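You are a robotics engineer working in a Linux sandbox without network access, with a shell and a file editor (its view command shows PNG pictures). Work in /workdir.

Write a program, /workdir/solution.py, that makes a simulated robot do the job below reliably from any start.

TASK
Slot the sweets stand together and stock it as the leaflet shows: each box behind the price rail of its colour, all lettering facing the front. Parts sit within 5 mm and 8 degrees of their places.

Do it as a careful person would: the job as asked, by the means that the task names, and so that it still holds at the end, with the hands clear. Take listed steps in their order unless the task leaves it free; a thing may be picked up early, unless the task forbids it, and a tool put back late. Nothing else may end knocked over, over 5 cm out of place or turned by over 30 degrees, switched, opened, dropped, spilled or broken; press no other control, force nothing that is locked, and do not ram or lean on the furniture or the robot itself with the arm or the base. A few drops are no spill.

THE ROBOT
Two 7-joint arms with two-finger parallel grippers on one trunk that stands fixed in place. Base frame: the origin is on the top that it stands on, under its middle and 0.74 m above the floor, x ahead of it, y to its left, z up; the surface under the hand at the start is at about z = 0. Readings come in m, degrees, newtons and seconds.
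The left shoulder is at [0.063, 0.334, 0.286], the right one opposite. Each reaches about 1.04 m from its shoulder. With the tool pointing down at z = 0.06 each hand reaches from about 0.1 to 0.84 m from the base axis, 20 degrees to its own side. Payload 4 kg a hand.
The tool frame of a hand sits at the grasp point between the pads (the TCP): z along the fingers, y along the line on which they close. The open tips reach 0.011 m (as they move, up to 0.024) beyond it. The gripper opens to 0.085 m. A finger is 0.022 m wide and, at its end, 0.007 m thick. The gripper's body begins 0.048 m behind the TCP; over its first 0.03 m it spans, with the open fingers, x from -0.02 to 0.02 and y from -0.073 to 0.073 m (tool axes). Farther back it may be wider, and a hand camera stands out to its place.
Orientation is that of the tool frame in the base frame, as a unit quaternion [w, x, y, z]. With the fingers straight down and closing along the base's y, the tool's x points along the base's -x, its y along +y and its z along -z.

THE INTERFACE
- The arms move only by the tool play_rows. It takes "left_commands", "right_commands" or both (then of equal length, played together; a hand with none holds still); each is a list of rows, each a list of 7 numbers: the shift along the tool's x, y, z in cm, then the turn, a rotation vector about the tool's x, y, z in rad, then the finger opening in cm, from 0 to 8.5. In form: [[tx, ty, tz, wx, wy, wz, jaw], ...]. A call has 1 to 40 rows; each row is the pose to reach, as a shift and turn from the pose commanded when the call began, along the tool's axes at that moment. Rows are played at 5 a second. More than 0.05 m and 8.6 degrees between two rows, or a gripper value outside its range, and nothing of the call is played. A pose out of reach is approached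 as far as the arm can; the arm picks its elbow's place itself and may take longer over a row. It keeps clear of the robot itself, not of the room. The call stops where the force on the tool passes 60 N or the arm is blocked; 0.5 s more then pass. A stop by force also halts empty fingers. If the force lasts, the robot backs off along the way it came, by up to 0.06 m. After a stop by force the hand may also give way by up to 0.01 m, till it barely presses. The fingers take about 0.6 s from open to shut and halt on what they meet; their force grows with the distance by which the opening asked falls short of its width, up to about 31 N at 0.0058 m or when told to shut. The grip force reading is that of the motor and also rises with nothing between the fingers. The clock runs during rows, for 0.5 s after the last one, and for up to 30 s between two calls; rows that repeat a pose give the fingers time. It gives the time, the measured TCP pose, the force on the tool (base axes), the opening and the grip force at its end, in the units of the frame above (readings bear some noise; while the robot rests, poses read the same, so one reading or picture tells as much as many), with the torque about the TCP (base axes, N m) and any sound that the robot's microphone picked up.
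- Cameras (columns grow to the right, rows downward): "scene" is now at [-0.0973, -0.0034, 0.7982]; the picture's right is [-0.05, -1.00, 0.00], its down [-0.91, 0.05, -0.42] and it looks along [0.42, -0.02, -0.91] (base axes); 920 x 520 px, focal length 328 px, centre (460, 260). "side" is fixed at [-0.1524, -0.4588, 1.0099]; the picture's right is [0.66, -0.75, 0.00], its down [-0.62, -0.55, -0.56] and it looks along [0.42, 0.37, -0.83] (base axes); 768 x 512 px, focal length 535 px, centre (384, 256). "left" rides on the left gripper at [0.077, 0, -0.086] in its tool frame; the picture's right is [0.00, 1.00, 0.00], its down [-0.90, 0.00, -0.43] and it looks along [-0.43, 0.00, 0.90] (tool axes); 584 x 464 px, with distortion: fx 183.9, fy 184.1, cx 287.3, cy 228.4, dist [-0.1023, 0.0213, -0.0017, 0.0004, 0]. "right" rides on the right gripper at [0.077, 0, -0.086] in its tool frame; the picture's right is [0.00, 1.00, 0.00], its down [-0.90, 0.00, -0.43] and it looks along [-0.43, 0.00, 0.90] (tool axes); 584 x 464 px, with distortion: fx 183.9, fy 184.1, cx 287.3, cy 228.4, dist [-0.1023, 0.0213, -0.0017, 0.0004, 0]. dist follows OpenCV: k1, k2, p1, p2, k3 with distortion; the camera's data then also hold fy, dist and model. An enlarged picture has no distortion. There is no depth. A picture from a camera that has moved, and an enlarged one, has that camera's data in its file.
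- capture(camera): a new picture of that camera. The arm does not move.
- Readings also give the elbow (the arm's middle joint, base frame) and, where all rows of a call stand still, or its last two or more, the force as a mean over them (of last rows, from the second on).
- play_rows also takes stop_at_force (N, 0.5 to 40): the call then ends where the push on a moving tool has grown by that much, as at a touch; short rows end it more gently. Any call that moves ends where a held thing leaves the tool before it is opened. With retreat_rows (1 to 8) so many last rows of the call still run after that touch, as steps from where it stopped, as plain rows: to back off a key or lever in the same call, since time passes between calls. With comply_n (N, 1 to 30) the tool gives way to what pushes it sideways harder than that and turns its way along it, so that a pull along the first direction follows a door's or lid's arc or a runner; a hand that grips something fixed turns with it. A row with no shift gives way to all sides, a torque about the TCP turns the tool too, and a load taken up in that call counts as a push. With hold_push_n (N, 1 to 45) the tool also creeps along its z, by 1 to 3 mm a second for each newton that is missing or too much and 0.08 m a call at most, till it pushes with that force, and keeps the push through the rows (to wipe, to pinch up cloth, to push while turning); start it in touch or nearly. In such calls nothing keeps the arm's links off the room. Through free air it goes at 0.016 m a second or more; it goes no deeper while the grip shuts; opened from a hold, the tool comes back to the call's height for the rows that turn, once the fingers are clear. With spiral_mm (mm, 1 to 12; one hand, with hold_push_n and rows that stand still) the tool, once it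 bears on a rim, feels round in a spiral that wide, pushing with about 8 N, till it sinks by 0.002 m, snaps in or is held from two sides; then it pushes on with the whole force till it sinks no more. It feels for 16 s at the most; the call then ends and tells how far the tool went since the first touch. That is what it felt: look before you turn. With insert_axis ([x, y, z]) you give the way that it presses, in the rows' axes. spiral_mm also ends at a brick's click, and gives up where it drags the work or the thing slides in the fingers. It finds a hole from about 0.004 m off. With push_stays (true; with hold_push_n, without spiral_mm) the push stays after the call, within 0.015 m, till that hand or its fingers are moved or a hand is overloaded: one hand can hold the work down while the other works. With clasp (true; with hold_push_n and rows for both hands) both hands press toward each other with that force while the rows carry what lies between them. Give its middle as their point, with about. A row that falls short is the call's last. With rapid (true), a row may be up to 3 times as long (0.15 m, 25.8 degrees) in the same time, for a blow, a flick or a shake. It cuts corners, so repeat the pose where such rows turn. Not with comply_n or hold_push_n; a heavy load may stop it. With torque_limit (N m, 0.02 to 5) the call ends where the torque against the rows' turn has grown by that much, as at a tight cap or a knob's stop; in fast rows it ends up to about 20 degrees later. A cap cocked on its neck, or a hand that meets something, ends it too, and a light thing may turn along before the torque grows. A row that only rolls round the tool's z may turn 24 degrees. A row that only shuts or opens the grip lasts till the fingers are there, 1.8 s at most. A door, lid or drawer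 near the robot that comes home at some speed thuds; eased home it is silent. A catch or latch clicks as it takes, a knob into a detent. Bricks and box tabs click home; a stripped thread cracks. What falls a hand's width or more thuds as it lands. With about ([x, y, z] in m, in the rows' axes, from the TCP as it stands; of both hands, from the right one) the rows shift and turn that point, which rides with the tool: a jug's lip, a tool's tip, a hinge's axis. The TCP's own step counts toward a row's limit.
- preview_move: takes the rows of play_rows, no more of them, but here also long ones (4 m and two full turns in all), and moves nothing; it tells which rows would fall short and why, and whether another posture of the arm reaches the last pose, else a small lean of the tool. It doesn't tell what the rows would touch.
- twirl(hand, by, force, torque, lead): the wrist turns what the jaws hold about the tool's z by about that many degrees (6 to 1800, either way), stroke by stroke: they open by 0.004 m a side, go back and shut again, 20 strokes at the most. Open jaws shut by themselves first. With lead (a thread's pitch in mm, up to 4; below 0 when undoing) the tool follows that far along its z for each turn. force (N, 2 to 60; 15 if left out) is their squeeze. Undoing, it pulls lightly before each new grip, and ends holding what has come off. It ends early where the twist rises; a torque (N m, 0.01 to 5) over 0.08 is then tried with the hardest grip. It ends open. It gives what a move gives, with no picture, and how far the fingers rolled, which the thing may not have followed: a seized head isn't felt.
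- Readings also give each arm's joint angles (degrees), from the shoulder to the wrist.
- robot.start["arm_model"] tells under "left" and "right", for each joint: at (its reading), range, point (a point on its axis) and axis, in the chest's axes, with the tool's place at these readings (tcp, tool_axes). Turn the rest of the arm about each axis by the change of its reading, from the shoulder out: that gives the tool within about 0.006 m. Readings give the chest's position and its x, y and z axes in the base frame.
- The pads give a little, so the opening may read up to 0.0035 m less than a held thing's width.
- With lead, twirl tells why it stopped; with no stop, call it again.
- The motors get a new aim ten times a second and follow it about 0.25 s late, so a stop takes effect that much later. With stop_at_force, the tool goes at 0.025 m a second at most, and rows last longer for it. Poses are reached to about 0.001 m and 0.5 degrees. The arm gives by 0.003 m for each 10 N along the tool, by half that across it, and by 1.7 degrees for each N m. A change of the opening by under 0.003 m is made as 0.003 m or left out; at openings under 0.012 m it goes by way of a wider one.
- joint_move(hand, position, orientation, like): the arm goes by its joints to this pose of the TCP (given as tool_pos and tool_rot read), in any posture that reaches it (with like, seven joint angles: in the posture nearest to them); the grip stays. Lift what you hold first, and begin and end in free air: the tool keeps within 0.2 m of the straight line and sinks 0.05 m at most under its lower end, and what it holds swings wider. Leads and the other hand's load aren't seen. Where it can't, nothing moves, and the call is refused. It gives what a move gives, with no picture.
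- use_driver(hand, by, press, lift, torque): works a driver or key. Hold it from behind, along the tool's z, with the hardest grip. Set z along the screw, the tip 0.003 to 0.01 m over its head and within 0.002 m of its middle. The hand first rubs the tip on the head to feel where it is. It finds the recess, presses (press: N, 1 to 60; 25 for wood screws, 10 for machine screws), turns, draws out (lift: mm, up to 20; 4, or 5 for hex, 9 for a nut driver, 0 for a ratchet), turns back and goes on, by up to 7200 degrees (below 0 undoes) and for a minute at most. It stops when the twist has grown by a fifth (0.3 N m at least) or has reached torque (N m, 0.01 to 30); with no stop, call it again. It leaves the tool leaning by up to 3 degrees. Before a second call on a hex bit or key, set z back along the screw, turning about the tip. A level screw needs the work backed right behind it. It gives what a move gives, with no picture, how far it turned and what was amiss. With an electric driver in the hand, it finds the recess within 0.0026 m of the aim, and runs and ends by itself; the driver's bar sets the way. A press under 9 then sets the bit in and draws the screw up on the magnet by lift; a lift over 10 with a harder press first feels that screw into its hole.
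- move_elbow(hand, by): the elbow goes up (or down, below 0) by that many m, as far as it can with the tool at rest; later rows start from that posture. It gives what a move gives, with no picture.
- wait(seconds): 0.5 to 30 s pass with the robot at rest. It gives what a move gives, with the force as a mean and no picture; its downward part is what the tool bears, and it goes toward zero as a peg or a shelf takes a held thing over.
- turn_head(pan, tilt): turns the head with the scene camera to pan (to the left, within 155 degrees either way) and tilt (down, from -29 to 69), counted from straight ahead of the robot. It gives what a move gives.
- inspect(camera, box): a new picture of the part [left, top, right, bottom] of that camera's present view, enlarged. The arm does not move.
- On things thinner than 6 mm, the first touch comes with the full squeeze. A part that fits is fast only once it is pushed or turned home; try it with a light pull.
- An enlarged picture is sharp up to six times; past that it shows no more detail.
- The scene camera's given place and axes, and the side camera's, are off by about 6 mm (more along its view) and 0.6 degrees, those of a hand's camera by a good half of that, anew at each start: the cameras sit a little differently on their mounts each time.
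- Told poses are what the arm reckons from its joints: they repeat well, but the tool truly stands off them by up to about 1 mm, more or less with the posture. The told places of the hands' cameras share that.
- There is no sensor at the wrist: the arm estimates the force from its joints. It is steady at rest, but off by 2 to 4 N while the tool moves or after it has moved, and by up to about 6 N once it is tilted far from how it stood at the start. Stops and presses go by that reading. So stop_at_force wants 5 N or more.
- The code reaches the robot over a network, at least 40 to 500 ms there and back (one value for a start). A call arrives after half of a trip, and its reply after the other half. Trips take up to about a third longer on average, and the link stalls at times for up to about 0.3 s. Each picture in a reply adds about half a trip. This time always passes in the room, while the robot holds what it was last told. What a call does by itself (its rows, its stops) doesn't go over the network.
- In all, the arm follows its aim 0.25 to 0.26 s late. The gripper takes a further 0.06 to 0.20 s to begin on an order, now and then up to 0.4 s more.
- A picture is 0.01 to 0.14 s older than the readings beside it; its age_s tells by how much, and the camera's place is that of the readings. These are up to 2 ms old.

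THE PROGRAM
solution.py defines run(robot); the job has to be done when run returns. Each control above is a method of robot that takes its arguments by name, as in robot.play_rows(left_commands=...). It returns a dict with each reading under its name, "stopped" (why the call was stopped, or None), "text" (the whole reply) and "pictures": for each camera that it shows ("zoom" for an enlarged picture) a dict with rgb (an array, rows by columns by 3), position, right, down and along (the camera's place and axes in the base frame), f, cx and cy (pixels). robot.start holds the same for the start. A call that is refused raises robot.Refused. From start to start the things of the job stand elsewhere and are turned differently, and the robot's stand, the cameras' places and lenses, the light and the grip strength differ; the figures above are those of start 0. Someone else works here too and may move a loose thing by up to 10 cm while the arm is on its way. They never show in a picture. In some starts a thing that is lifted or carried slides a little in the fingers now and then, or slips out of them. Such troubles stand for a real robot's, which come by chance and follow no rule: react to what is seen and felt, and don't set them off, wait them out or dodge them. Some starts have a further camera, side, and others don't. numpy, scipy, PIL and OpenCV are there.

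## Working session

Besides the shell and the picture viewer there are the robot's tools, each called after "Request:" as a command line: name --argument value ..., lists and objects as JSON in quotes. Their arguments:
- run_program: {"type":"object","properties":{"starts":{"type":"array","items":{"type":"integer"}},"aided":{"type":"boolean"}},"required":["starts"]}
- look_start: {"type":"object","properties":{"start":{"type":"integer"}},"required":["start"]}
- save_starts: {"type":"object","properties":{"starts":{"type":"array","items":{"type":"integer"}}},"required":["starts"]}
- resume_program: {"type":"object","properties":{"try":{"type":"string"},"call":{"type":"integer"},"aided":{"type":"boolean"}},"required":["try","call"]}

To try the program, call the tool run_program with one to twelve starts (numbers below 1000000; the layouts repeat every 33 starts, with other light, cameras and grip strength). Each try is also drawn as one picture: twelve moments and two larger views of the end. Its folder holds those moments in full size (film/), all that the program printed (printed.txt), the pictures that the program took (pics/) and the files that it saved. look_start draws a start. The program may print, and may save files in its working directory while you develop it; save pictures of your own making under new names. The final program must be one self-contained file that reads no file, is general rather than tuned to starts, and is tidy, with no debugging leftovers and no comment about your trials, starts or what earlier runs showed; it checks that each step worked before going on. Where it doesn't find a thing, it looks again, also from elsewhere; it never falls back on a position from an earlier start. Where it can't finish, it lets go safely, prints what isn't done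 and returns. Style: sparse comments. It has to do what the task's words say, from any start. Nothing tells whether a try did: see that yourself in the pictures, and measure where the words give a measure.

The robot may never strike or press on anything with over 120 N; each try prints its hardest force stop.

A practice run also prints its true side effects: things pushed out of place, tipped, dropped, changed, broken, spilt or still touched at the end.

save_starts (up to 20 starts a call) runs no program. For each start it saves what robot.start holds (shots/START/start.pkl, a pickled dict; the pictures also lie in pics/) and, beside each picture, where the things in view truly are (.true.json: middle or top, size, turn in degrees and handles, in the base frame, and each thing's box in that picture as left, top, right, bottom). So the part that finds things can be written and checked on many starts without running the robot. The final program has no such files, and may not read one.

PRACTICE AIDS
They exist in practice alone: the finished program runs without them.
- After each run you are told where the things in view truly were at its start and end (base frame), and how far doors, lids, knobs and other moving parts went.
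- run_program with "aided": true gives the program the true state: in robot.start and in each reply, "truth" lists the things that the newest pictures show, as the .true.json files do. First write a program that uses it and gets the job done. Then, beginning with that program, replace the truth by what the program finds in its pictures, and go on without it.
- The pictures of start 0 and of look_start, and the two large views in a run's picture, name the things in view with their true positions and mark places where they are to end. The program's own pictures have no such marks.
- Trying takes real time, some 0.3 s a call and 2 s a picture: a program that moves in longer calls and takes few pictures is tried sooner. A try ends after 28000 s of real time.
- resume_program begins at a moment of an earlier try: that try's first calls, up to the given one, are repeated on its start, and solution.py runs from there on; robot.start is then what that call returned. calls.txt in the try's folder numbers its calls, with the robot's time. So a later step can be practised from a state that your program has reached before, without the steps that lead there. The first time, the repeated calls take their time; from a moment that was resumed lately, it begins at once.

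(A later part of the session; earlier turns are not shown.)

```bash
cd /workdir; cat src/p1_geom.py src/p3_robot.py
```

```text
"""Assembles and stocks the sweets stand. Lengths are in mm, angles in degrees, poses are 4x4 matrices."""
import itertools
import time
from collections import namedtuple
from contextlib import suppress

import cv2
import numpy as np
from numpy.linalg import inv, norm
from scipy import ndimage
from scipy.spatial.transform import Rotation

HANDS = ('left', 'right')
X, Y, Z = np.eye(3)
RANDOM = np.random.default_rng(0)


# ---------------------------------------------------------------- geometry

def pose(p=(0, 0, 0), R=None):
    T = np.eye(4)
    T[:3, 3] = p
    if R is not None:
        T[:3, :3] = R
    return T


def shift(x=0., y=0., z=0.):
    return pose((x, y, z))


def turn(axis, angle):
    return pose(R=Rotation.from_rotvec(np.radians(angle) * np.asarray(axis, float)).as_matrix())


def twist(v):
    """Pose (or poses) from a shift and a rotation vector."""
    v = np.asarray(v, float)
    T = np.zeros(v.shape[:-1] + (4, 4))
    T[..., :3, :3] = Rotation.from_rotvec(np.radians(v[..., 3:])).as_matrix()
    T[..., :3, 3] = v[..., :3]
    T[..., 3, 3] = 1
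    return T


def untwist(T):
    return np.r_[T[:3, 3], np.degrees(Rotation.from_matrix(T[:3, :3]).as_rotvec())]


def apart(A, B):
    v = untwist(inv(A) @ B)
    return norm(v[:3]), norm(v[3:])


def apply(T, P):
    return np.asarray(P, float) @ T[:3, :3].T + T[:3, 3]


def unit(v):
    return v / np.maximum(norm(v, axis=-1, keepdims=True), 1e-9)


def aligning(a, b):
    """The least turn that takes the direction a to b."""
    return turn(unit(np.cross(a, b)), np.degrees(np.arctan2(norm(np.cross(a, b)), a @ b)))


def heading(T):
    return np.degrees(np.arctan2(T[1, 0] - T[0, 1], T[0, 0] + T[1, 1]))


def flat(x, y, z, yaw):
    return shift(x, y, z) @ turn(Z, yaw)


def chain(a, b, n):
    """Spheres (x, y, z, radius) from a to b."""
    return np.linspace(np.asarray(a, float), np.asarray(b, float), n, axis=-2)


class Solid:
    """A set of oriented boxes."""

    def __init__(self, c, R, h):
        self.c, self.R, self.h = c, R, h

    @classmethod
    def of(cls, *spans):
        s = np.array(spans, float).reshape(-1, 3, 2)
        return cls(s.mean(2), np.tile(np.eye(3), (len(s), 1, 1)), abs(s[..., 1] - s[..., 0]) / 2)

    @classmethod
    def join(cls, solids):
        solids = [cls.of(), *solids]
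        return cls(*(np.concatenate([getattr(s, k) for s in solids]) for k in 'cRh'))

    def at(self, T):
        T = np.reshape(T, (-1, 1, 4, 4))
        c = (T[..., :3, :3] @ self.c[..., None])[..., 0] + T[..., :3, 3]
        return Solid(c.reshape(-1, 3), (T[..., :3, :3] @ self.R).reshape(-1, 3, 3), np.tile(self.h, (len(T), 1)))

    def grown(self, by):
        return Solid(self.c, self.R, np.maximum(self.h + by, .1))

    def corners(self):
        signs = np.array(list(itertools.product((-1, 1), repeat=3)))
        return (self.c[:, None] + (signs * self.h[:, None]) @ self.R.transpose(0, 2, 1)).reshape(-1, 3)

    def local(self, P):
        return (P[None] - self.c[:, None]) @ self.R

    def distance(self, P):
        """Signed distance of each point from each box."""
        q = abs(self.local(P)) - self.h[:, None]
        return norm(np.maximum(q, 0), axis=2) + np.minimum(q.max(2), 0)

    def gap_to_spheres(self, S):
        return (self.distance(S[:, :3]) - S[:, 3]).min(initial=np.inf)

    def gaps(self, other, enough=40.):
        """The gap to each of the other's boxes."""
        out = np.full(len(other.c), float(enough))
        j, i = np.nonzero(other.distance(self.c) - norm(self.h, axis=1) < enough)
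        if len(i):
            A, B = self.R[i], other.R[j]
            a, b = A.transpose(0, 2, 1), B.transpose(0, 2, 1)
            axes = np.concatenate([a, b, unit(np.cross(a[:, :, None], b[:, None]).reshape(-1, 9, 3))], 1)
            sep = (abs(axes @ (other.c[j] - self.c[i])[..., None]) - abs(axes @ A) @ self.h[i][..., None]
                   - abs(axes @ B) @ other.h[j][..., None])[..., 0]
            sep[norm(axes, axis=2) < .5] = -np.inf
            np.minimum.at(out, j, sep.max(1))
        return out

    def gap(self, other, enough=40.):
        return self.gaps(other, enough).min(initial=enough)

    def entry(self, eye, P):
        """The share of the way from the eye to each point at which the first box is met."""
        if len(P) > 2000:
            return np.concatenate([self.entry(eye, P[i:i + 2000]) for i in range(0, len(P), 2000)])
        o = self.local(eye[None])
        d = self.local(P) - o
        d = np.where(abs(d) < 1e-9, 1e-9, d)
        mid, half = -o / d, self.h[:, None] / abs(d)
        near, far = (mid - half).max(2), (mid + half).min(2)
        return np.where((near < far) & (near > 0), near, 1).min(0, initial=1)

    def hides(self, eye, P):
        return self.entry(eye, P) < 1

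    def skin(self, count):
        """Points spread evenly over the surface of these upright boxes, and the normals there."""
        areas = np.tile(self.h.prod(1, keepdims=True) / self.h, 2).ravel()
        box, face = np.divmod(RANDOM.choice(len(areas), 6 * count, p=areas / areas.sum()), 6)
        normals = np.vstack([np.eye(3), -np.eye(3)])[face]
        P = self.c[box] + self.h[box] * np.where(normals, normals, RANDOM.uniform(-1, 1, normals.shape))
        outer = np.flatnonzero((self.distance(P + .1 * normals) > 0).all(0) & ((self.distance(P) < .01).argmax(0) == box))
        return P[outer[:count]], normals[outer[:count]]


def spheres_hide(S, eye, P):
    d = P - eye
    length = norm(d, axis=1)
    c = S[:, :3] - eye
    along = np.clip(c @ (d / length[:, None]).T, 0, length)
    return (((c ** 2).sum(1)[:, None] - along ** 2 < S[:, 3:] ** 2) & (along > 0)).any(0)


def sphere_gaps(A, B):
    """The gap from the spheres A to each of the spheres B."""
    return (norm(A[:, None, :3] - B[:, :3], axis=2) - A[:, 3:] - B[:, 3]).min(0)


# ---------------------------------------------------------------- the parts
# Each part's frame is the stand's: x from the front to the back, z up, the origin in the middle of its foot.
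# An edge is its two ends, the normals of its two faces and the widths of those faces.

BASE_TOP, SLOT_DEPTH, SIDE_Y = 22., 12., 98.
STEP_X, STEP_Z, TAB_HEIGHT = (-72., -12., 48.), (30., 66., 102.), 15.
POST_X, POST_TOP, HEADER_FOOT = 91., 200., 170.
SHELF_TOP, GROOVE_X, GROOVE_DEPTH = 12., -21.5, 8.
POCKET_X, POCKET_PITCH, POCKET_DEPTH = 5., 62., 6.
ROW_COLOURS = ('red', 'green', 'blue')


def edge(a, b, n1, n2, w1, w2):
    return np.r_[a, b, n1, n2, w1, w2]


def prism(outline, u, v, thickness):
    """Edges of a plate whose outline runs counter-clockwise in the u-v plane."""
    P = np.array(outline, float) @ [u, v]
    w = np.cross(u, v)
    d = np.roll(P, -1, 0) - P
    n, length, half = np.cross(unit(d), w), norm(d, axis=1), w * thickness / 2
    edges = []
    for i, p in enumerate(P):
        if length[i] > 5:
            edges += [edge(p + s * half, p + d[i] + s * half, n[i], s * w, thickness, 20) for s in (-1, 1)]
        if np.cross(d[i - 1], d[i]) @ w > 0:
            edges.append(edge(p - half, p + half, n[i - 1], n[i], length[i - 1], length[i]))
    return edges


def block(x, y, z, rounded=0.):
    x, z = x / 2 - rounded, z - rounded
    return prism([(-x, rounded), (x, rounded), (x, z), (-x, z)], X, Z, y - 2 * rounded)


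def rim(x0, x1, y0, y1, z, depth):
    """Edges round a recess in a top face; one without depth is a printed patch."""
    P = np.array([(x0, y0, z), (x1, y0, z), (x1, y1, z), (x0, y1, z)], float)
    return [edge(a, b, Z, np.cross(Z, unit(b - a)), 20, depth) for a, b in zip(P, np.roll(P, -1, 0))]


def side_outline():
    out = [(-102, 0), (102, 0), (102, POST_TOP), (96.8, POST_TOP), (94.3, 196), (94.3, 185), (87.7, 185),
           (87.7, 196), (85.2, POST_TOP), (80, POST_TOP), (80, STEP_Z[2])]
    for x, z, below in zip(STEP_X[::-1], STEP_Z[::-1], (STEP_Z[1], STEP_Z[0], None)):
        top = z + TAB_HEIGHT
        out += [(x + 8, z), (x + 8, top - 1.5), (x + 6.5, top), (x - 6.5, top), (x - 8, top - 1.5), (x - 8, z),
                (x - 30, z)] + ([(x - 30, below)] if below else [])
    return out


def header_outline():
    out = [(-115, 0)]
    for y in (-SIDE_Y, SIDE_Y):
        out += [(y - 6.8, 0), (y - 4.8, 3), (y - 4.8, 15), (y + 4.8, 15), (y + 4.8, 3), (y + 6.8, 0)]
    return out + [(115, 0), (115, 62), (-115, 62)]


class Shape:
    def __init__(self, edges, *spans, creased=True):
        self.creased = creased
        self.solid = Solid.of(*spans)
        corners = self.solid.corners()
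        self.size = np.ptp(corners, axis=0)
        self.centre = corners.min(0) + self.size / 2
        self.flips = [pose(self.centre) @ turn(axis, 180) @ pose(-self.centre) for axis in (np.zeros(3), X, Y, Z)]
        self.per_mm = np.r_[1, 1, 1, np.degrees(2.5 / np.sqrt(self.size @ self.size - self.size ** 2))]
        edges = np.array(edges)
        lengths = norm(edges[:, 3:6] - edges[:, :3], axis=1)
        counts = np.clip(np.round(1.4 * np.sqrt(lengths)), 3, 18).astype(int)
        t = np.concatenate([(np.arange(n) + 1) / (n + 1) for n in counts])[:, None]
        e = np.repeat(edges, counts, 0)
        self.points = e[:, :3] * (1 - t) + e[:, 3:6] * t
        self.along = unit(e[:, 3:6] - e[:, :3])
        self.normals = e[:, 6:12].reshape(-1, 2, 3)
        self.widths = e[:, 12:]
        self.index = np.repeat(np.arange(len(edges)), counts)  #D
        self.edges = edges  #D


SHAPES = {
    'base': Shape(block(224, 240, BASE_TOP) + rim(-110, -100, -85, 85, BASE_TOP, 0)
                  + [e for y in (-SIDE_Y, SIDE_Y) for e in rim(-102.7, 102.7, y - 4.6, y + 4.6, BASE_TOP, SLOT_DEPTH)],
                  (-112, 112, -120, 120, 0, BASE_TOP)),
    'side': Shape(prism(side_outline(), X, Z, 8),
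                  *[(x - 30, 102, -4, 4, 0, z) for x, z in zip(STEP_X, STEP_Z)],
                  *[(x - 8, x + 8, -4, 4, z, z + TAB_HEIGHT) for x, z in zip(STEP_X, STEP_Z)],
                  (80, 102, -4, 4, 102, 185), (80, 86, -4, 4, 185, POST_TOP), (96, 102, -4, 4, 185, POST_TOP)),
    'shelf': Shape(block(56, 220, SHELF_TOP) + rim(-24, -19, -85.7, 85.7, SHELF_TOP, GROOVE_DEPTH)
                   + [e for y in (-SIDE_Y, SIDE_Y) for e in rim(-8.7, 8.7, y - 4.75, y + 4.75, SHELF_TOP, SHELF_TOP)]
                   + [e for y in (-POCKET_PITCH, 0, POCKET_PITCH)
                      for e in rim(-11.15, 21.15, y - 21.15, y + 21.15, SHELF_TOP, POCKET_DEPTH)],
                   (-28, 28, -110, 110, 0, SHELF_TOP)),
    'header': Shape(prism(header_outline(), Y, Z, 5), (-2.5, 2.5, -115, 115, 15, 62), (-2.5, 2.5, -91, 91, 0, 15),
                    (-2.5, 2.5, -115, -105, 0, 15), (-2.5, 2.5, 105, 115, 0, 15)),
    'rail': Shape(block(4, 170, 26), (-2, 2, -85, 85, 0, 26)),
    'box': Shape(block(30, 40, 56, .45), (-15, 15, -20, 20, 0, 56), creased=False),
    'carton': Shape(block(146, 198, 126), (-73, 73, -99, 99, 0, 126), creased=False),
    'leaflet': Shape(block(3, 420, 310), (-1.5, 60, -210, 210, 0, 310), creased=False),
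}


class Part:
    def __init__(self, kind, colour, T):
        self.kind, self.colour, self.T = kind, colour, T
        self.shape = SHAPES[kind]
        self.seat, self.stray, self.amount = None, False, 0

    def __str__(self):
        return f'{self.colour} {self.kind}'

    def solid(self):
        return self.shape.solid.at(self.T)

    def centre(self):
        return apply(self.T, self.shape.centre)

    def fallen(self):
        return self.T[2, 2] < .95

    def doubles(self, other):
        """Whether the two take up much the same room."""
        shared = other.solid().distance(apply(self.T, self.shape.points)).min(0) < 3
        return self.solid().gap(other.solid()) < -2.5 and shared.mean() > .25


# ---------------------------------------------------------------- the robot's body

MAST = np.vstack([chain((0, 0, 5, 49), (0, 0, 55, 49), 3), chain((0, 0, 85, 38), (-8, 0, 120, 22), 3),
                  chain((-12, 0, 135, 22), (-155, 0, 740, 27), 26), [(-130, 0, 820, 90)]])
MAST_PLATE = Solid.of((-110, 68, -27, 27, 82, 113))
WRIST = np.array((0, 0, -309.))


def tip_reach(width):
    """How far the fingertips stand beyond the tool's origin at this opening."""
    return np.interp(width, (24, 40, 56, 70, 85), (24, 22.5, 20, 16.5, 11))


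def hand_solid(width):
    w, tip = width / 2, tip_reach(width)
    ky, kz = (np.interp(width, (0, 24, 40, 56, 85), v) for v in ((62, 66, 67.5, 68.5, 69), (-62, -69, -74, -79, -87)))
    spans = [(-19.5, 19.5, -25, 25, -70, -46), (-19.5, 19.5, -42, 42, -100, -62), (-38, 38, -38, 38, -170, -100),
             (-55, -31, -15, 15, -120, -83), (64, 100, -14, 14, -115, -83), (35, 70, -10, 10, -125, -100),
             (35, 80, -47, 47, -170, -135)]
    links = []
    for s in (-1, 1):
        spans += [(-11, 11, s * w, s * (w + 7.5), tip - 8, tip), (-11, 11, s * w, s * (w + 13), tip - 40, tip - 6),
                  (-14, 14, s * w, s * (w + 30), tip - 54, tip - 40), (-14, 14, s * 20, s * (ky - 3), kz - 9, kz + 6)]
        for half, (y0, z0), (y1, z1) in ((14, (w + 25, tip - 48), (ky - 7, kz)), (19.5, (w + 8, tip - 50), (13, -63))):
            slant = turn(X, -s * np.degrees(np.arctan2(y1 - y0, z1 - z0)))
            bar = Solid.of((-half, half, -7, 7, -5, np.hypot(y1 - y0, z1 - z0) + 4))
            links.append(bar.at(shift(0, s * y0, z0) @ slant))
    return Solid.join([Solid.of(*spans), *links])


class Kinematics:
    def __init__(self, start, hand):
        model = start['arm_model'][hand]
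        chest = pose(1000 * np.array(start['chest position']), np.array(start['chest axes']).T)
        self.zero = np.array(model['at'])
        self.limit = np.array(model['range'])
        self.points = apply(chest, 1000 * np.array(model['point']))
        self.axes = unit(np.array(model['axis']) @ chest[:3, :3].T)
        self.hats = np.array([np.cross(np.eye(3), a) for a in self.axes])
        self.tool = chest @ pose(1000 * np.array(model['tcp']),
                                 Rotation.from_matrix(np.array(model['tool_axes']).T).as_matrix())

    def forward(self, q):
        """Tool poses, joint points and joint axes for rows of joint angles."""
        d = np.radians(np.atleast_2d(q) - self.zero)[..., None, None]
        steps = np.eye(3) + np.sin(d) * self.hats + (1 - np.cos(d)) * (self.hats @ self.hats)
        M = np.tile(np.eye(4), (len(d), 1, 1))
        P, A = np.empty((2, len(d), 7, 3))
        for i in range(7):
            P[:, i] = M[:, :3, :3] @ self.points[i] + M[:, :3, 3]
            A[:, i] = M[:, :3, :3] @ self.axes[i]
            M[:, :3, :3] = M[:, :3, :3] @ steps[:, i]
            M[:, :3, 3] = P[:, i] - M[:, :3, :3] @ self.points[i]
        return M @ self.tool, P, A

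    def solve(self, T, q, keep_swivel=False, rounds=14):
        """Joint angles near q that reach T, and whether they do."""
        q = np.array(q, float, ndmin=2)
        for _ in range(rounds):
            now, P, A = self.forward(q)
            spin = Rotation.from_matrix(T[..., :3, :3] @ now[:, :3, :3].transpose(0, 2, 1)).as_rotvec()
            e = np.c_[T[..., :3, 3] - now[:, :3, 3], 300 * spin]
            if abs(e).max() < .1:
                break
            J = np.concatenate([np.cross(A, now[:, None, :3, 3] - P), 300 * A], 2)
            if keep_swivel:
                J[:, 2] = 0
            step = (J @ np.linalg.solve(J.transpose(0, 2, 1) @ J + 30 * np.eye(6), e[..., None]))[..., 0]
            q += np.degrees(step * np.minimum(1, .6 / np.maximum(abs(step).max(1, keepdims=True), 1e-9)))
        return q, norm(e, axis=1) < .5

    def margin(self, q):
        """Degrees to the nearest joint limit or stretched-out elbow."""
        q = np.atleast_2d(q)
        return np.minimum(np.minimum(q - self.limit[:, 0], self.limit[:, 1] - q).min(1), q[:, 3] - 12)

    def spans(self, T):
        return 245 < norm(apply(T, WRIST) - self.points[1]) < 728

    def postures(self, T):
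        if not self.spans(T):
            return np.zeros((0, 7))
        wrist = apply(T, WRIST) - self.points[1]
        swivels = np.array([0, -20, 20, -40, 40, -65, 65])
        q = np.tile([np.degrees(np.arctan2(wrist[1], wrist[0])) * np.sign(self.axes[0, 2]), 20, 0, 95, 0, 60, 0],
                    (len(swivels), 1))
        q[:, 2] = swivels
        now, _, A = self.forward(q)
        x = now[:, :3, 0]
        q[:, 6] = np.degrees(np.arctan2((np.cross(x, T[:3, 0]) * A[:, 6]).sum(1), x @ T[:3, 0]))
        q, ok = self.solve(T, q, keep_swivel=True)
        q = (q[ok] + 180) % 360 - 180
        return q[self.margin(q) > 3]

    def spheres(self, q):
        """The column, the upper arm, the forearm and the wrist as spheres, for each row of q."""
        P = self.forward(q)[1]

        def at(i, r):
            return np.c_[P[:, i], np.full(len(P), r)]
        foot = at(0, 48) * (1, 1, 0, 1)
        return np.concatenate([chain(foot, at(0, 48), 5), chain(at(0, 50), at(1, 64), 4), chain(at(1, 54), at(3, 54), 10),
                               chain(at(3, 52), at(5, 46), 8), chain(at(5, 48), at(6, 44), 5)], 1)
# ---------------------------------------------------------------- the robot

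class Setback(Exception):
    """A step went wrong, and may be tried anew."""


class Refusal(Setback):
    """The robot did not take an order."""


class Arm:
    def __init__(self, start, name):
        self.name, self.kin = name, Kinematics(start, name)
        self.read(start)
        self.aim, self.jaw = self.T, min(85., self.width)
        self.held = self.grip = self.grasp = self.held_width = None

    def read(self, reply):
        w, x, y, z = reply[f'{self.name}_tool_rot']
        self.T = pose(1000 * np.array(reply[f'{self.name}_tool_pos']), Rotation.from_quat((x, y, z, w)).as_matrix())
        self.q = np.array(reply[f'{self.name}_joint angles'])
        self.width = 1000 * reply[f'{self.name}_grip_width']
        self.force = np.array(reply[f'{self.name}_ft_force'])

    def hand(self):
        return hand_solid(self.width).at(self.T)

    def rest(self, lean=25):
        """A posture that keeps the arm up and out of the way."""
        return np.array([0, -lean, 0, 45 + lean, 0, 105, 90 * np.sign(self.q[6] or 1)])


class Body:
    def __init__(self, robot):
        self.robot = robot
        start = robot.start
        self.arms = [Arm(start, name) for name in HANDS]
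        self.cameras = {name: Camera(start['pictures'][name]) for name in ('scene', *HANDS)}
        self.head = told_pose(start['pictures']['scene'])
        self.mounts = {a.name: inv(a.T) @ told_pose(start['pictures'][a.name]) for a in self.arms}

    def other(self, arm):
        return self.arms[arm is self.arms[0]]

    def call(self, name, **arguments):
        try:
            reply = getattr(self.robot, name)(**arguments)
        except self.robot.Refused as refusal:
            raise Refusal(f'{name} was refused: {refusal}')
        if 'left_tool_pos' in reply:
            for arm in self.arms:
                arm.read(reply)
                if arm.held:
                    arm.held.T = arm.T @ arm.grip
        return reply

    def rows(self, arm, poses, jaw):
        steps = [untwist(inv(arm.aim) @ T) for T in poses]
        return {f'{arm.name}_commands': [[*map(float, v[:3] / 10), *map(float, np.radians(v[3:])), float(jaw) / 10]
                                         for v in steps]}

    def line(self, A, B, step):
        v = untwist(inv(A) @ B)
        tilt = norm(v[3:5])
        n = int(np.ceil(max(1, norm(v[:3]) / step, norm(v[3:]) / (20 if tilt < .01 and norm(v[:3]) < .01 else 8))))
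        return list(A @ twist(np.outer(np.arange(1, n + 1) / n, v)))

    def play(self, arm, poses, jaw=None, **options):
        """Moves through the poses; tells whether it got to the last."""
        jaw = arm.jaw if jaw is None else jaw
        for i in range(0, len(poses), 40):
            batch, before = poses[i:i + 40], arm.aim
            reply = self.call('play_rows', **self.rows(arm, batch, jaw), **options)
            arm.aim, arm.jaw = batch[-1], jaw
            short = reply['stopped'] or apart(arm.T, arm.aim)[0] > 8
            if short:
                path = [T for A, B in zip([before] + batch, batch) for T in self.line(A, B, .3)]
                arm.aim = min(path, key=lambda T: sum(apart(T, arm.T)))
            off, turned = apart(arm.T, arm.aim)
            if (off > 1.8 or turned > 1) and norm(arm.force) < 8:
                note('    resync', untwist(inv(arm.aim) @ arm.T))  #D
                arm.aim = arm.T
            self.check_hold(arm)
            if short:
                return False
        return True

    def check_hold(self, arm):
        if arm.held and arm.width < arm.held_width - 1.8:
            part, arm.held = arm.held, None
            raise Setback(f'the {part} slipped out of the {arm.name} hand')

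    def move(self, arm, T, step=40., **options):
        return self.play(arm, self.line(arm.aim, T, step), **options)

    def reaches(self, arm, T):
        reply = self.call('preview_move', **self.rows(arm, self.line(arm.aim, T, 30), arm.jaw))
        return not reply.get(f'{arm.name} hand would fall short')

    def set_jaw(self, arm, jaw):
        self.play(arm, [arm.aim], jaw=jaw)

    def swing(self, arm, q):
        T = arm.kin.forward(q)[0][0]
        x, y, z, w = Rotation.from_matrix(T[:3, :3]).as_quat()
        reply = self.call('joint_move', hand=arm.name, position=[float(v) / 1000 for v in T[:3, 3]],
                          orientation=[float(v) for v in (w, x, y, z)], like=[float(v) for v in q])
        arrived = not reply['stopped'] and apart(arm.T, T)[0] < 8
        arm.aim = T if arrived else arm.T
        self.check_hold(arm)
        if not arrived:
            raise Setback(f'the {arm.name} arm was stopped on its way')

    def face_table(self):
        self.call('turn_head', pan=0, tilt=66)
        self.head = told_pose(self.call('capture', camera='scene')['pictures']['scene'])

    def blockers(self):
        return (Solid.join([MAST_PLATE] + [arm.hand() for arm in self.arms]),
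                np.vstack([MAST[:-4]] + [arm.kin.spheres(arm.q)[0] for arm in self.arms]))

    def camera_pose(self, name):
        return self.head if name == 'scene' else self.arms[HANDS.index(name)].T @ self.mounts[name]

    def look(self, name, P):
        """An enlarged picture of the points P."""
        camera = self.cameras[name]
        box = camera.frame(apply(inv(self.camera_pose(name) @ camera.offset), P))
        picture = self.call('inspect', camera=name, box=box)['pictures']['zoom']
        if name in HANDS:
            arm = self.arms[HANDS.index(name)]
            arm.T = pose(arm.T[:3, 3], (told_pose(picture) @ inv(self.mounts[name]))[:3, :3])
            if arm.held:
                arm.held.T = arm.T @ arm.grip
        return View(picture, camera, *self.blockers())
```

```bash
cd /workdir; cat src/p2_vision.py
```

```text
# ---------------------------------------------------------------- vision

TONES = {
    'yellow': lambda r, g, b: (np.minimum(r, g) - 1.6 * b) / .6,
    'red': lambda r, g, b: (r - 1.2 * np.maximum(g, b) - 1.2 * abs(g - b)) / .7,
    'green': lambda r, g, b: (g - 1.07 * np.maximum(r, b)) / .3,
    'blue': lambda r, g, b: (b - 1.1 * np.maximum(r, g)) / .5,
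    'tan': lambda r, g, b: np.minimum(r - 1.1 * b, np.minimum(5 * (b - .28 * r), 6 * (g - .58 * r))) / .45,
    'white': lambda r, g, b: np.log(np.minimum(np.minimum(r, g), b) + .15) / .55 + 3,
}
FAR = 3000.


def sample(image, uv):
    shape = uv.shape[:-1]
    uv = uv.reshape(-1, shape[-1], 2).astype(np.float32)
    out = cv2.remap(image, uv, None, cv2.INTER_LINEAR, borderMode=cv2.BORDER_REPLICATE)
    return out.reshape(shape + image.shape[2:])


def told_pose(picture):
    axes = np.array([picture['right'], picture['down'], picture['along']]).T
    return pose(1000 * np.array(picture['position']), Rotation.from_matrix(axes).as_matrix())


class Camera:
    def __init__(self, picture):
        self.lens = {k: v for k, v in picture.items() if k != 'rgb'}
        self.size = picture['rgb'].shape[1::-1]
        self.offset = np.eye(4)
        rgb = picture['rgb'][::4, ::4].reshape(-1, 3).astype(float)
        rgb = rgb[(rgb.min(1) > 50) & (rgb.max(1) < 240)]
        self.gains = np.ones(3)
        for spread in (.3, .15):
            even = rgb * self.gains
            grey = rgb[np.ptp(even, axis=1) < spread * even.max(1)]
            if len(grey) > 100:
                self.gains = 1 / np.median(grey / grey.mean(1, keepdims=True), 0)

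    def frame(self, local):
        """The box in the camera's own picture round points given in its frame."""
        lens = self.lens
        xy = np.clip(local[:, :2] / np.maximum(local[:, 2:], 20), -1.7, 1.7)
        k, r2 = lens.get('dist', (0, 0)), np.minimum((xy ** 2).sum(1, keepdims=True), 4)
        uv = xy * (1 + k[0] * r2 + k[1] * r2 ** 2) * lens['f'] + (lens['cx'], lens['cy'])
        size = np.array(self.size)
        lo = np.clip(uv.min(0) - 6, 0, size - 60)
        hi = np.clip(uv.max(0) + 6, lo + 58, size - 1)
        return [int(v) for v in (*lo, *hi)]


class View:
    """An undistorted picture, with the robot's body as it stood then."""

    def __init__(self, picture, camera, hands, arms):
        self.told = told_pose(picture)
        self.T = self.told @ camera.offset
        self.f, self.middle = picture['f'], np.array([picture['cx'], picture['cy']])
        self.size = np.array(picture['rgb'].shape[1::-1])
        self.hands, self.arms = hands.grown(1.5), arms
        rgb = (picture['rgb'] * camera.gains).astype(np.float32)
        level = np.clip(np.percentile(rgb[::4, ::4].max(2), 60), 70, 130)
        self.rgb = cv2.GaussianBlur(rgb / np.float32(level), (0, 0), .8)
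        self.cache, self.gradients = {}, {}

    @property
    def eye(self):
        return self.T[:3, 3]

    def local(self, P):
        return (P - self.eye) @ self.T[:3, :3]

    def project(self, P):
        c = self.local(P)
        return c[..., :2] / np.maximum(c[..., 2:], 1) * self.f + self.middle

    def contains(self, uv, border=3):
        return ((uv > border) & (uv < self.size - 1 - border)).all(-1)

    def scale(self, p):
        """Pixels to a mm at the point p."""
        return self.f / max(self.local(p)[2], 30)

    def shows(self, P, scenery):
        ok = self.contains(self.project(P)) & (self.local(P)[:, 2] > 30)
        near = P[ok] + .6 * unit(self.eye - P[ok])
        ok[ok] = ~(Solid.join([self.hands, scenery]).hides(self.eye, near) | spheres_hide(self.arms, self.eye, near))
        return ok

    def tone(self, colour):
        if colour not in self.cache:
            self.cache[colour] = np.maximum(TONES[colour](*self.rgb.transpose(2, 0, 1)), 0)
        return self.cache[colour]

    def slopes(self, colour, blur):
        blur = 2 ** (round(2 * np.log2(np.clip(blur, .7, 8))) / 2)
        if (colour, blur) not in self.gradients:
            if len(self.gradients) > 5:
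                del self.gradients[next(iter(self.gradients))]
            soft = cv2.GaussianBlur(self.tone(colour), (0, 0), blur)
            self.gradients[colour, blur] = np.dstack(np.gradient(soft)[::-1]) * np.float32(2.5 * np.hypot(blur, 1.2))
        return self.gradients[colour, blur]

    def depths(self, scenery=None):
        """How far off the robot or the given scenery is at each pixel; FAR where there is neither."""
        if 'rays' not in self.cache:
            u, v = np.meshgrid(*(np.arange(2.5, n, 6) for n in self.size))
            rays = np.c_[(np.c_[u.ravel(), v.ravel()] - self.middle) / self.f, np.ones(u.size)]
            ends = self.eye + FAR * rays @ self.T[:3, :3].T
            self.cache['rays'] = ends, u.shape, ~(self.hands.hides(self.eye, ends) | spheres_hide(self.arms, self.eye, ends))
        ends, shape, clear = self.cache['rays']
        depths = np.float32(FAR * clear * (1 if scenery is None else scenery.entry(self.eye, ends))).reshape(shape)
        return cv2.resize(depths, tuple(map(int, self.size)), interpolation=cv2.INTER_NEAREST)

    def open_mask(self, scenery=None):
        return cv2.blur(np.float32(self.depths(scenery) >= FAR), (6, 6))

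    def mask(self, colour, area, ignored):
        """How surely each pixel is of the colour; white is what is paler than the table in the area."""
        tone = self.tone(colour)
        if colour == 'white':
            table = self.from_above(tone, 0, area, 4.)[self.from_above(self.open_mask(ignored), 0, area, 4.) > .9]
            return np.clip(1.6 * (tone - np.percentile(table if len(table) else tone, 40)) - .3, 0, 1).astype(np.float32)
        size = int(7 * self.f / self.eye[2]) | 1
        return cv2.morphologyEx(np.clip(4 * tone - (1.6 if colour == 'tan' else .4), 0, 1), cv2.MORPH_CLOSE, np.ones((size, size)))

    def from_above(self, image, z, area, step):
        """The image laid on the level z; rows run along x and columns along y."""
        x, y = np.meshgrid(np.arange(area[0], area[1], step), np.arange(area[2], area[3], step), indexing='ij')
        uv = self.project(np.dstack([x, y, np.full(x.shape, z)]))
        return sample(image, uv) * self.contains(uv, 0)


class Outline:
    """Points on the edges that a view should show of a part; normals point to the side with more of its colour."""

    def __init__(self, view, part, scenery):
        shape, R = part.shape, part.T[:3, :3]
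        P, normals = apply(part.T, shape.points), shape.normals @ R.T
        facing = (normals * unit(view.eye - P)[:, None]).sum(2)
        printed = shape.widths[:, 1] == 0
        seen = (facing * np.maximum(shape.widths, .1) * view.scale(part.centre()) > 1.2)
        seen[printed, 1] = False
        up = normals[..., 2]
        crease = seen.all(1)
        wide = (facing * shape.widths).min(1) * view.scale(part.centre()) > 3
        owner = np.where(crease, up.argmax(1), seen.argmax(1))
        use = seen.any(1) & (~crease | (wide & (abs(up[:, 0] - up[:, 1]) > .5) & shape.creased))
        use[use] = view.shows(P[use], Solid.join([scenery, part.solid().grown(-.25 if shape.creased else -.7)]))
        self.view, self.part, self.points = view, part, shape.points[use]
        self.index = shape.index[use]  #D
        P, inward = P[use], -normals[use, 1 - owner[use]]
        uv = view.project(P)
        t = unit(view.project(P + shape.along[use] @ R.T) - uv)
        n = t[:, ::-1] * (1, -1)
        self.normals = n * np.sign(((view.project(P + inward) - uv) * n).sum(1))[:, None]
        self.crease = crease[use]
        self.weights = np.where(self.crease, .4, 1.)

    def world(self):
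        return apply(self.part.T, self.points)

    def score(self, moves, blur):
        """How well the picture's edges agree after each of these moves of the part."""
        if not len(self.points):
            return np.zeros(len(moves))
        every = len(self.points) // 160 + 1
        P = self.world()[::every] @ moves[:, :3, :3].transpose(0, 2, 1) + moves[:, None, :3, 3]
        slopes = self.view.slopes(self.part.colour, blur * self.view.scale(self.part.centre()))
        rise = (sample(slopes, self.view.project(P)) * self.normals[::every]).sum(2)
        rise = np.where(self.crease[::every], np.maximum(rise, -.5 * rise), rise)
        return np.tanh(2.5 * rise) @ self.weights[::every] * every

    def match(self, reach):
        """The distance in pixels from each point to the nearest fitting edge, and how clear that edge is."""
        view = self.view
        reach = max(1.5, reach * view.scale(self.part.centre()))
        steps = np.arange(-np.ceil(reach) - 2, np.ceil(reach) + 2.1, .5)
        line = view.project(self.world())[:, None] + self.normals[:, None] * steps[:, None]
        rgb, tone = sample(view.rgb, line), sample(view.tone(self.part.colour), line)
        change = norm(rgb[:, 3:-1] - rgb[:, 1:-3], axis=2)
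        rise = np.tanh(5 * (tone[:, 4:] - tone[:, :-4]))[:, 1:-1]
        rise[self.crease] = np.maximum(rise, -.5 * rise)[self.crease]
        a, b, c = change[:, :-2], change[:, 1:-1], change[:, 2:]
        steps = steps[3:-3]
        clear = (b >= a) * (b > c) * np.maximum(rise, 0)
        i, k = np.arange(len(line)), (clear * np.sqrt(b) * np.exp(-(steps / reach) ** 2)).argmax(1)
        a, b, c = a[i, k], b[i, k], c[i, k]
        return steps[k] + .25 * np.clip((a - c) / np.minimum(a - 2 * b + c, -1e-6), -2, 2), clear[i, k]

    def support(self):
        """The weight of the points that lie on an edge, and of all of them."""
        if not len(self.points):
            return 0., 0.
        off, clear = self.match(1.)
        near = abs(off) < max(1., .8 * self.view.scale(self.part.centre()))
        return float(self.weights @ (near * np.clip(3 * clear - .3, 0, 1))), float(self.weights.sum())


class Freedom:
    """A small unknown move, shared by parts or by views, with its likely size along and about the pivot's axes."""

    def __init__(self, members, sigma, pivot=None):
        self.members, self.sigma, self.v = members, np.array(sigma, float), np.zeros(6)
        self.pivots = [m.T if pivot is None else pivot for m in members]

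    @classmethod
    def of(cls, part, sigma):
        return cls([part], sigma, part.T @ shift(*part.shape.centre))

    def moves(self, v, i=0):
        return self.pivots[i] @ twist(v) @ inv(self.pivots[i])

    def take(self, v):
        for i, member in enumerate(self.members):
            member.T = self.moves(v, i) @ member.T
        self.v += v


def search(outlines, freedom, spread, blurs=(2., 1.2, .7)):
    """Moves the freedom's parts to where their edges agree best within the spread."""
    spread = np.array(spread, float)
    best = np.zeros((1, 6))
    for i, blur in enumerate(blurs):
        if i == 0:
            v = RANDOM.uniform(-1, 1, (3000, 6)) * spread * RANDOM.choice([.4, 1, 1], (3000, 1))
        else:
            v = best[RANDOM.integers(len(best), size=900)] + RANDOM.normal(size=(900, 6)) * spread * .2 / i ** 1.5
        v = np.vstack([best, v])
        score = sum(o.score(freedom.moves(v), blur) for o in outlines)
        score *= 1 - .03 * ((v / np.maximum(spread, 1e-3)) ** 2).sum(1)
        best = v[np.argsort(-score)[:10]]
    freedom.take(best[0])


def refine(outlines, freedoms, reaches=(2., 1.2, .8)):
    """Robust least squares of the freedoms on the edges found."""
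    outlines = [o for o in outlines if len(o.points)]
    prior = 1 / np.maximum(np.concatenate([f.sigma for f in freedoms]), 1e-3) ** 2
    for reach in reaches if outlines else ():
        rows, offs, clears, sigmas, scales = [], [], [], [], []
        for o in outlines:
            view, P = o.view, o.world()
            c = view.local(P)
            pull = np.c_[o.normals, -(o.normals * c[:, :2]).sum(1) / c[:, 2]] * view.f / c[:, 2:] @ view.T[:3, :3].T
            J = np.zeros((len(P), len(freedoms), 6))
            for k, freedom in enumerate(freedoms):
                for member, F in zip(freedom.members, freedom.pivots):
                    if member is o.part or member is view:
                        row = np.c_[pull @ F[:3, :3], np.radians(np.cross(P - F[:3, 3], pull)) @ F[:3, :3]]
                        J[:, k] += -row if member is view else row
            off, clear = o.match(reach)
            rows.append(J.reshape(len(P), -1))
            offs.append(off)
            clears.append(clear * o.weights)
            sigmas.append(np.hypot(.5, .25 * view.f / c[:, 2]))
            scales.append(np.maximum(.5, .4 * reach * view.f / c[:, 2]))
        J, off, clear, sigma, scale = map(np.concatenate, (rows, offs, clears, sigmas, scales))
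        sofar, step = np.concatenate([f.v for f in freedoms]), np.zeros(len(prior))
        for _ in range(6):
            w = clear / sigma ** 2 / (1 + ((off - J @ step) / scale) ** 2) ** 1.5
            step = np.linalg.solve(J.T * w @ J + np.diag(prior), J.T @ (w * off) - prior * sofar)
        for freedom, v in zip(freedoms, step.reshape(-1, 6)):
            freedom.take(v)


def agreement(outlines):
    """The share of the outline that lies on edges, and the amount."""
    on, whole = np.sum([o.support() for o in outlines], 0)
    return on / max(whole, 1), on


def locate(part, view, scenery, spread, sigma=None):
    """Fits a part that is within the spread of where it is thought to be."""
    sigma = spread if sigma is None else sigma
    freedom = Freedom([part], sigma, pose(part.centre())) if part.fallen() else Freedom.of(part, sigma)
    search([Outline(view, part, scenery)], freedom, spread)
    for reaches in ((2., 1.4), (1., .8)):
        refine([Outline(view, part, scenery)], [freedom], reaches)
    return agreement([Outline(view, part, scenery)])


def oblong(length, width, yaw, step):
    n = int(np.hypot(length, width) / 2 / step) + 2
    x, y = np.mgrid[-n:n + 1, -n:n + 1] * step
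    c, s = np.cos(np.radians(yaw)), np.sin(np.radians(yaw))
    return abs(c * x + s * y) - width / 2, abs(c * y - s * x) - length / 2


# Levels at which the colour must show, then the footprint along y and x, and the foot's height.
FOOTPRINTS = {'base': ((22,), 240, 224, 0), 'shelf': ((18,), 220, 56, 8), 'header': ((66,), 230, 5, 6),
              'rail': ((34,), 170, 5, 10), 'box': ((6, 28, 50), 26, 26, 0)}


def guesses(view, kind, colour, area, ignored, count):
    """Rough poses at which the view shows the part's footprint in its colour."""
    levels, length, width, foot = FOOTPRINTS[kind]
    step = 4. if kind == 'base' else 3.
    seen = view.from_above(view.open_mask(ignored), levels[-1], area, step) > .9
    if not seen.any():
        return []
    mask = view.mask(colour, area, ignored)
    cover = np.float32(np.min([view.from_above(mask, z, area, step) for z in levels], 0) * seen)
    yaws = (0,) if kind == 'box' else np.arange(-45, 45, 3.) if kind == 'base' else np.arange(-90, 90, 4.)
    best, best_yaw = np.full(cover.shape, -9., np.float32), np.zeros(cover.shape)
    for yaw in yaws:
        across, along = oblong(length, width, yaw, step)
        out = np.maximum(across, along)
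        inside = np.clip(.5 - out / step, 0, 1)
        ring = (along > 3) & (along < 30) & (across < 0) if width < 10 else (out > 3) & (out < 12)
        kernel = inside / inside.sum() - (0 if kind == 'box' else .8) * ring / ring.sum()
        if width < 10:
            behind = (across > 4) & (across < 10) & (along < 0)
            kernel -= .5 * behind / behind.sum()
        score = cv2.filter2D(cover, -1, np.float32(kernel), borderType=cv2.BORDER_CONSTANT)
        best_yaw[score > best] = yaw
        best = np.maximum(best, score)
    found = []
    x, y = np.mgrid[:best.shape[0], :best.shape[1]] * step + np.array(area[::2])[:, None, None]
    while len(found) < count and best.max() > .25:
        i = np.unravel_index(best.argmax(), best.shape)
        T = flat(x[i], y[i], foot, best_yaw[i])
        found.append(T)
        u, v = (x - x[i]) * T[0, 0] + (y - y[i]) * T[1, 0], (y - y[i]) * T[0, 0] - (x - x[i]) * T[1, 0]
        best[(abs(u) < max(25, .9 * width)) & (abs(v) < max(25, .6 * length))] = -9
    return found


def settle(kind, colour, T, view, scenery):
    """Fits a part to a rough pose; gives the part, the share of its outline that is found, and the amount."""
    if kind == 'box':
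        starts, spread = [T @ turn(Z, a) for a in range(0, 180, 12)], (12, 12, 0, 0, 0, 7)
    elif kind in ('shelf', 'base'):
        starts, spread = [T @ turn(Z, a) for a in range(0, 360, 180 if kind == 'shelf' else 90)], (9, 14, 0, 0, 0, 4)
    else:
        starts, spread = [T], (9, 14, 0, 0, 0, 4)
    parts = [Part(kind, colour, start) for start in starts]
    if kind == 'box':
        moves = RANDOM.uniform(-1, 1, (250, 6)) * spread

        def promise(part):
            outline = Outline(view, part, scenery)
            return outline.score(Freedom.of(part, spread).moves(moves), 2.).max() / (outline.weights.sum() + 10)
        parts = sorted(parts, key=promise)[-3:]
    results = []
    for part in parts:
        result = locate(part, view, scenery, spread, np.add(spread, (0, 0, 1, .15, .15, 0)))
        if kind == 'shelf':
            result = locate(part, view, scenery, (4, 4, 6, 5, 14, 1.5))
        if kind == 'base':
            result = locate(part, view, scenery, (9, 9, 14, .4, .4, 1), (9, 9, 14, 1.5, 1.5, 2))
        results.append((part, *result))
    return max(results, key=lambda r: r[1] * r[2])


def detect(view, kind, colour, area, scenery, ignored, count):
    return [settle(kind, colour, T, view, scenery) for T in guesses(view, kind, colour, area, ignored, count)]


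# ---------------------------------------------------------------- vision of parts that lie anyhow

def grid(ys, zs):
    return np.array(list(itertools.product(ys, zs)), float)


def circle(z, radius):
    a = np.linspace(0, 2 * np.pi, 20, endpoint=False)
    return np.c_[radius * np.cos(a), z + radius * np.sin(a)]


# Spots (y, z) of the front that bear white ink, and spots that are bare.
LETTERING = {'box': (circle(19, 7.8), np.vstack([circle(19, 2.5), grid((-14, 14), np.arange(12, 27, 2))])),
             'rail': (grid(np.arange(-38, 39, 1.5), (18, 20)), grid(np.r_[-76:-55:3, 58:77:3], (18, 20))),
             'header': (grid(np.arange(-70, 71, 3), (39, 45)), grid(np.arange(-70, 71, 6), (17, 23)))}


def legibility(view, part, scenery):
    """Above zero where the view shows the lettering as the part's pose has it, below where it should but doesn't."""
    score = 0.
    for T in [part.T, part.T @ turn(Z, 180)][:(part.kind in LETTERING) + (part.kind == 'box')]:
        facing = T[:3, 0] @ unit(part.centre() - view.eye)
        spots = [apply(T, np.c_[np.full(len(s), -part.shape.size[0] / 2), s]) for s in LETTERING[part.kind]]
        shown = [view.shows(P, scenery) for P in spots]
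        share = min(s.mean() for s in shown)
        if facing > .2 and share > .3:
            ink, bare = (sample(view.rgb, view.project(P[s])) for P, s in zip(spots, shown))
            contrast = (ink.min(1).mean() - bare.min(1).mean()) / max(ink.max(1).mean(), .1)
            score += facing * share * (contrast - .06)
    return score


def orient(part, views, scenery, likely, by_edges=False, trust=.02):
    """Settles which way round the part is, by its lettering and its edges."""
    options = [Part(part.kind, part.colour, part.T @ flip) for flip in part.shape.flips]
    worth = np.array([sum(legibility(v, p, scenery) for v in views) + trust * (p.T * likely)[:3, :3].sum() for p in options])
    if by_edges and part.kind not in ('box', 'rail'):
        on, whole = np.sum([[Outline(view, p, scenery).support() for p in options] for view in views], 0).T
        worth += (2 * on - whole) / max(whole.max(), 30)
    note('    orient', part, worth)  #D
    part.T = options[worth.argmax()].T


class Traces:
    """Where a view shows a colour that no known part accounts for."""

    def __init__(self, view, alike, area, scenery):
        self.view, self.colour, self.blurred, signs = view, next(iter(alike)), {}, []
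        self.mm = view.f / view.eye[2]
        self.depths = cv2.erode(view.depths(scenery), np.ones((5, 5)))
        inner = view.depths(scenery.grown(-2))
        for colour, solid in alike.items():
            known, mask = view.depths(solid.grown(2)), view.mask(colour, area, scenery)
            known = cv2.dilate(np.uint8((known < FAR) & (known <= inner)), np.ones((5, 5)))
            sign = np.minimum((3 if colour in ('white', 'tan') else 8) * mask - 1.5, 1)
            signs.append(np.where(known, np.minimum(sign, 0), sign))
        self.signs = cv2.morphologyEx(np.float32(np.max(signs, 0)), cv2.MORPH_CLOSE, self.square(8))

    def square(self, size):
        return np.ones((int(size * self.mm) | 1,) * 2)

    def open(self, P):
        """Where the points fall in the picture, and whether nothing known hides them."""
        uv, depth = self.view.project(P), self.view.local(P)[..., 2]
        return uv, self.view.contains(uv) & (depth > 30) & (depth < sample(self.depths, uv) + 3)

    def at(self, P, blur):
        """For each point: 1 where it may be of the part, less than 0 where it can't, 0 where it isn't shown."""
        if blur not in self.blurred:
            self.blurred = {blur: cv2.GaussianBlur(self.signs, (0, 0), blur * self.mm) if blur else
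                            cv2.dilate(self.signs, self.square(5))}
        uv, shown = self.open(P)
        return sample(self.blurred[blur], uv) * shown

    def contour(self, P, normals, blur):
        """How well the picture bears out those of the edge points that lie on the silhouette."""
        uv, shown = self.open(P)
        facing = (normals * (self.view.eye - P)[..., None, :]).sum(-1)
        inward = -unit((abs(facing[..., ::-1, None]) * normals).sum(-2) @ self.view.T[:3, :2])
        rise = (sample(self.view.slopes(self.colour, blur * self.mm), uv) * inward).sum(-1)
        return (np.tanh(2.5 * rise) - .25) * shown * (facing.prod(-1) < 0)


def lumps(traces, area, count):
    """The largest clouds of points at which the views agree that there is something."""
    P = np.stack(np.meshgrid(np.arange(*area[:2], 6.), np.arange(*area[2:], 6.), np.arange(2, 230, 6.), indexing='ij'), -1)
    votes = np.array([[t.at(layer, 0) for layer in P] for t in traces])
    labels, n = ndimage.label(np.where(votes > 0, votes, 2 * votes).sum(0) > 1.3, np.ones((3, 3, 3)))
    sizes = np.bincount(labels.ravel(), np.exp(-P[..., 2] / 70).ravel(), n + 1)[1:]
    return [P[labels == i + 1] for i in np.argsort(-sizes)[:count] if sizes[i] > 10]


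def strewn(lump, count=4000):
    """Poses of a part's middle in the lump, turned anyhow but mostly square to the table."""
    square = Rotation.create_group('O')[RANDOM.integers(24, size=count)]
    spin = Rotation.from_rotvec(RANDOM.normal(size=(count, 3)) * RANDOM.choice((0, .5), (count, 1)) * (1, 1, 0)) \
        * Rotation.from_rotvec(np.outer(RANDOM.uniform(0, np.pi, count), Z))
    return twist(np.c_[lump[RANDOM.integers(len(lump), size=(count, 3))].mean(1), np.degrees((spin * square).as_rotvec())])


def toppled(shape, last, count=4000):
    """Poses of a part's middle after it has come straight down from the last pose and rolled over."""
    roll = np.outer(RANDOM.uniform(-100, 100, count), np.eye(6)[3 + shape.size[:2].argmax()])
    T = pose(last[:3, 3]) @ twist(RANDOM.normal(size=(count, 6)) * (22, 22, 0, 3, 3, 10)) @ pose(R=last[:3, :3]) @ twist(roll)
    T[:, 2, 3] = RANDOM.uniform(0, 25, count) - (T[:, 2, :3] @ shape.solid.corners().T).min(1)
    return T @ pose(shape.centre)


def coverings(traces, shape, T):
    """From many poses of its middle, a few at which the shape covers the traces and has its silhouette on edges."""
    skin, faces = shape.solid.skin(140)
    some = RANDOM.permutation(len(shape.points))[:130]
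    corners, jumps, middle = shape.solid.corners(), Rotation.create_group('O'), T[:, :3, 3].mean(0)
    jumps = jumps[abs(abs(jumps.as_matrix()) @ shape.size - shape.size).max(1) < 30].as_rotvec(degrees=True)

    def score(T, blur):
        R = T[:, :3, :3].transpose(0, 2, 1)
        P, E, C = ((points - shape.centre) @ R + T[:, None, :3, 3] for points in (skin, shape.points[some], corners))
        total = .02 * np.minimum(C[..., 2].min(1) + 1, 0)
        for t in traces:
            total += (t.at(P, blur) * np.maximum(faces @ R @ unit(t.view.eye - middle), 0)).mean(1)
            if blur < 5:
                total += t.contour(E, shape.normals[some] @ R[:, None], blur).mean(1)
        return total

    for blur, kept, rounds in ((6., 80, 4), (3., 40, 5), (1.5, 16, 8), (.7, 8, 6)):
        T = T[np.argsort(-score(T, blur))[:kept]]
        for _ in range(rounds):
            steps = RANDOM.normal(size=(kept, 32, 6)) * blur * shape.per_mm * RANDOM.choice((0, .6, 2), (kept, 32, 6))
            steps[:, :12] = 0
            steps[:, 1:4, 3:] = jumps[RANDOM.integers(len(jumps), size=(kept, 3))]
            steps[:, 4:12, :3] = np.eye(3)[shape.size.argmax()] * RANDOM.normal(size=(kept, 8, 1)) * shape.size.max() / 7
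            trials = T[:, None] @ twist(steps.reshape(-1, 6)).reshape(kept, -1, 4, 4)
            T = trials[np.arange(kept), score(trials.reshape(-1, 4, 4), blur).reshape(kept, -1).argmax(1)]
    return T[np.argsort(-score(T, .7))[:3]] @ pose(-shape.centre)


def merit(result):
    return (result[1] - .4) * result[2]


def resting(part, scenery):
    """Poses near the part's own in which it rests squarely on the table or on the scenery."""
    R, centre = part.T[:3, :3], part.centre()
    i = abs(R[2]).argmax()
    square = pose(centre) @ aligning(R[:, i] * np.sign(R[2, i]), Z) @ pose(-centre) @ part.T
    for level in np.unique(np.round(np.r_[0, scenery.corners()[:, 2].reshape(-1, 8).max(1)], 1)):
        T = shift(z=level - part.shape.solid.at(square).corners()[:, 2].min()) @ square
        solid = part.shape.solid.at(T)
        gap = solid.gap(scenery)
        if norm(solid.corners() - part.solid().corners(), axis=1).max() < 7 and -2.5 < gap and (level == 0 or gap < .5):
            yield T


def pick_out(kind, colour, views, starts, scenery, likely):
    """Fits a part, however it lies, from the best of the starts; gives it, the share of its outline found, and the amount."""
    eyes = [view.T for view in views]

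    def outlines(part):
        return [Outline(view, part, scenery) for view in views]

    def fitted(part, freedom):
        """Lets each view give a little, as no two cameras quite agree."""
        slack = [Freedom([view], np.repeat((norm(view.eye - part.centre()) / 250, .1), 3), pose(part.centre())) for view in views]
        for reaches in ((3., 2.), (1.4, 1., .8)):
            refine(outlines(part), [freedom] + slack, reaches)
        orient(part, views, scenery, likely, True)
        result = (part, *agreement(outlines(part)))
        for view, T in zip(views, eyes):
            view.T = T
        return result

    results = []
    for T in starts:
        part = Part(kind, colour, T)
        for spread in (4, 2):
            orient(part, views, scenery, likely, True)
            freedom = Freedom.of(part, spread * part.shape.per_mm)
            search(outlines(part), freedom, freedom.sigma)
            refine(outlines(part), [freedom])
        results.append(fitted(part, Freedom.of(part, 3 * part.shape.per_mm)))
    best = max(results, key=merit)
    level = [Part(kind, colour, T) for T in itertools.islice(resting(best[0], scenery), 3 * (best[1] > .4))]
    level = [fitted(part, Freedom([part], (2, 2, 0, 0, 0, 2), pose(part.centre()))) for part in level]
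    note('    free', np.round(untwist(best[0].T)), '%.2f/%d' % best[1:], 'gap %.1f' % best[0].solid().gap(scenery), 'level', ['%.2f/%d d%.1f' % (*r[1:], norm(r[0].solid().corners() - best[0].solid().corners(), axis=1).max()) for r in level])  #D
    sunk = max(0, -best[0].solid().gap(scenery), -best[0].solid().corners()[:, 2].min())
    return max((r for r in level if r[2] > best[2] * (.95 - .06 * sunk)), key=merit, default=best)
```

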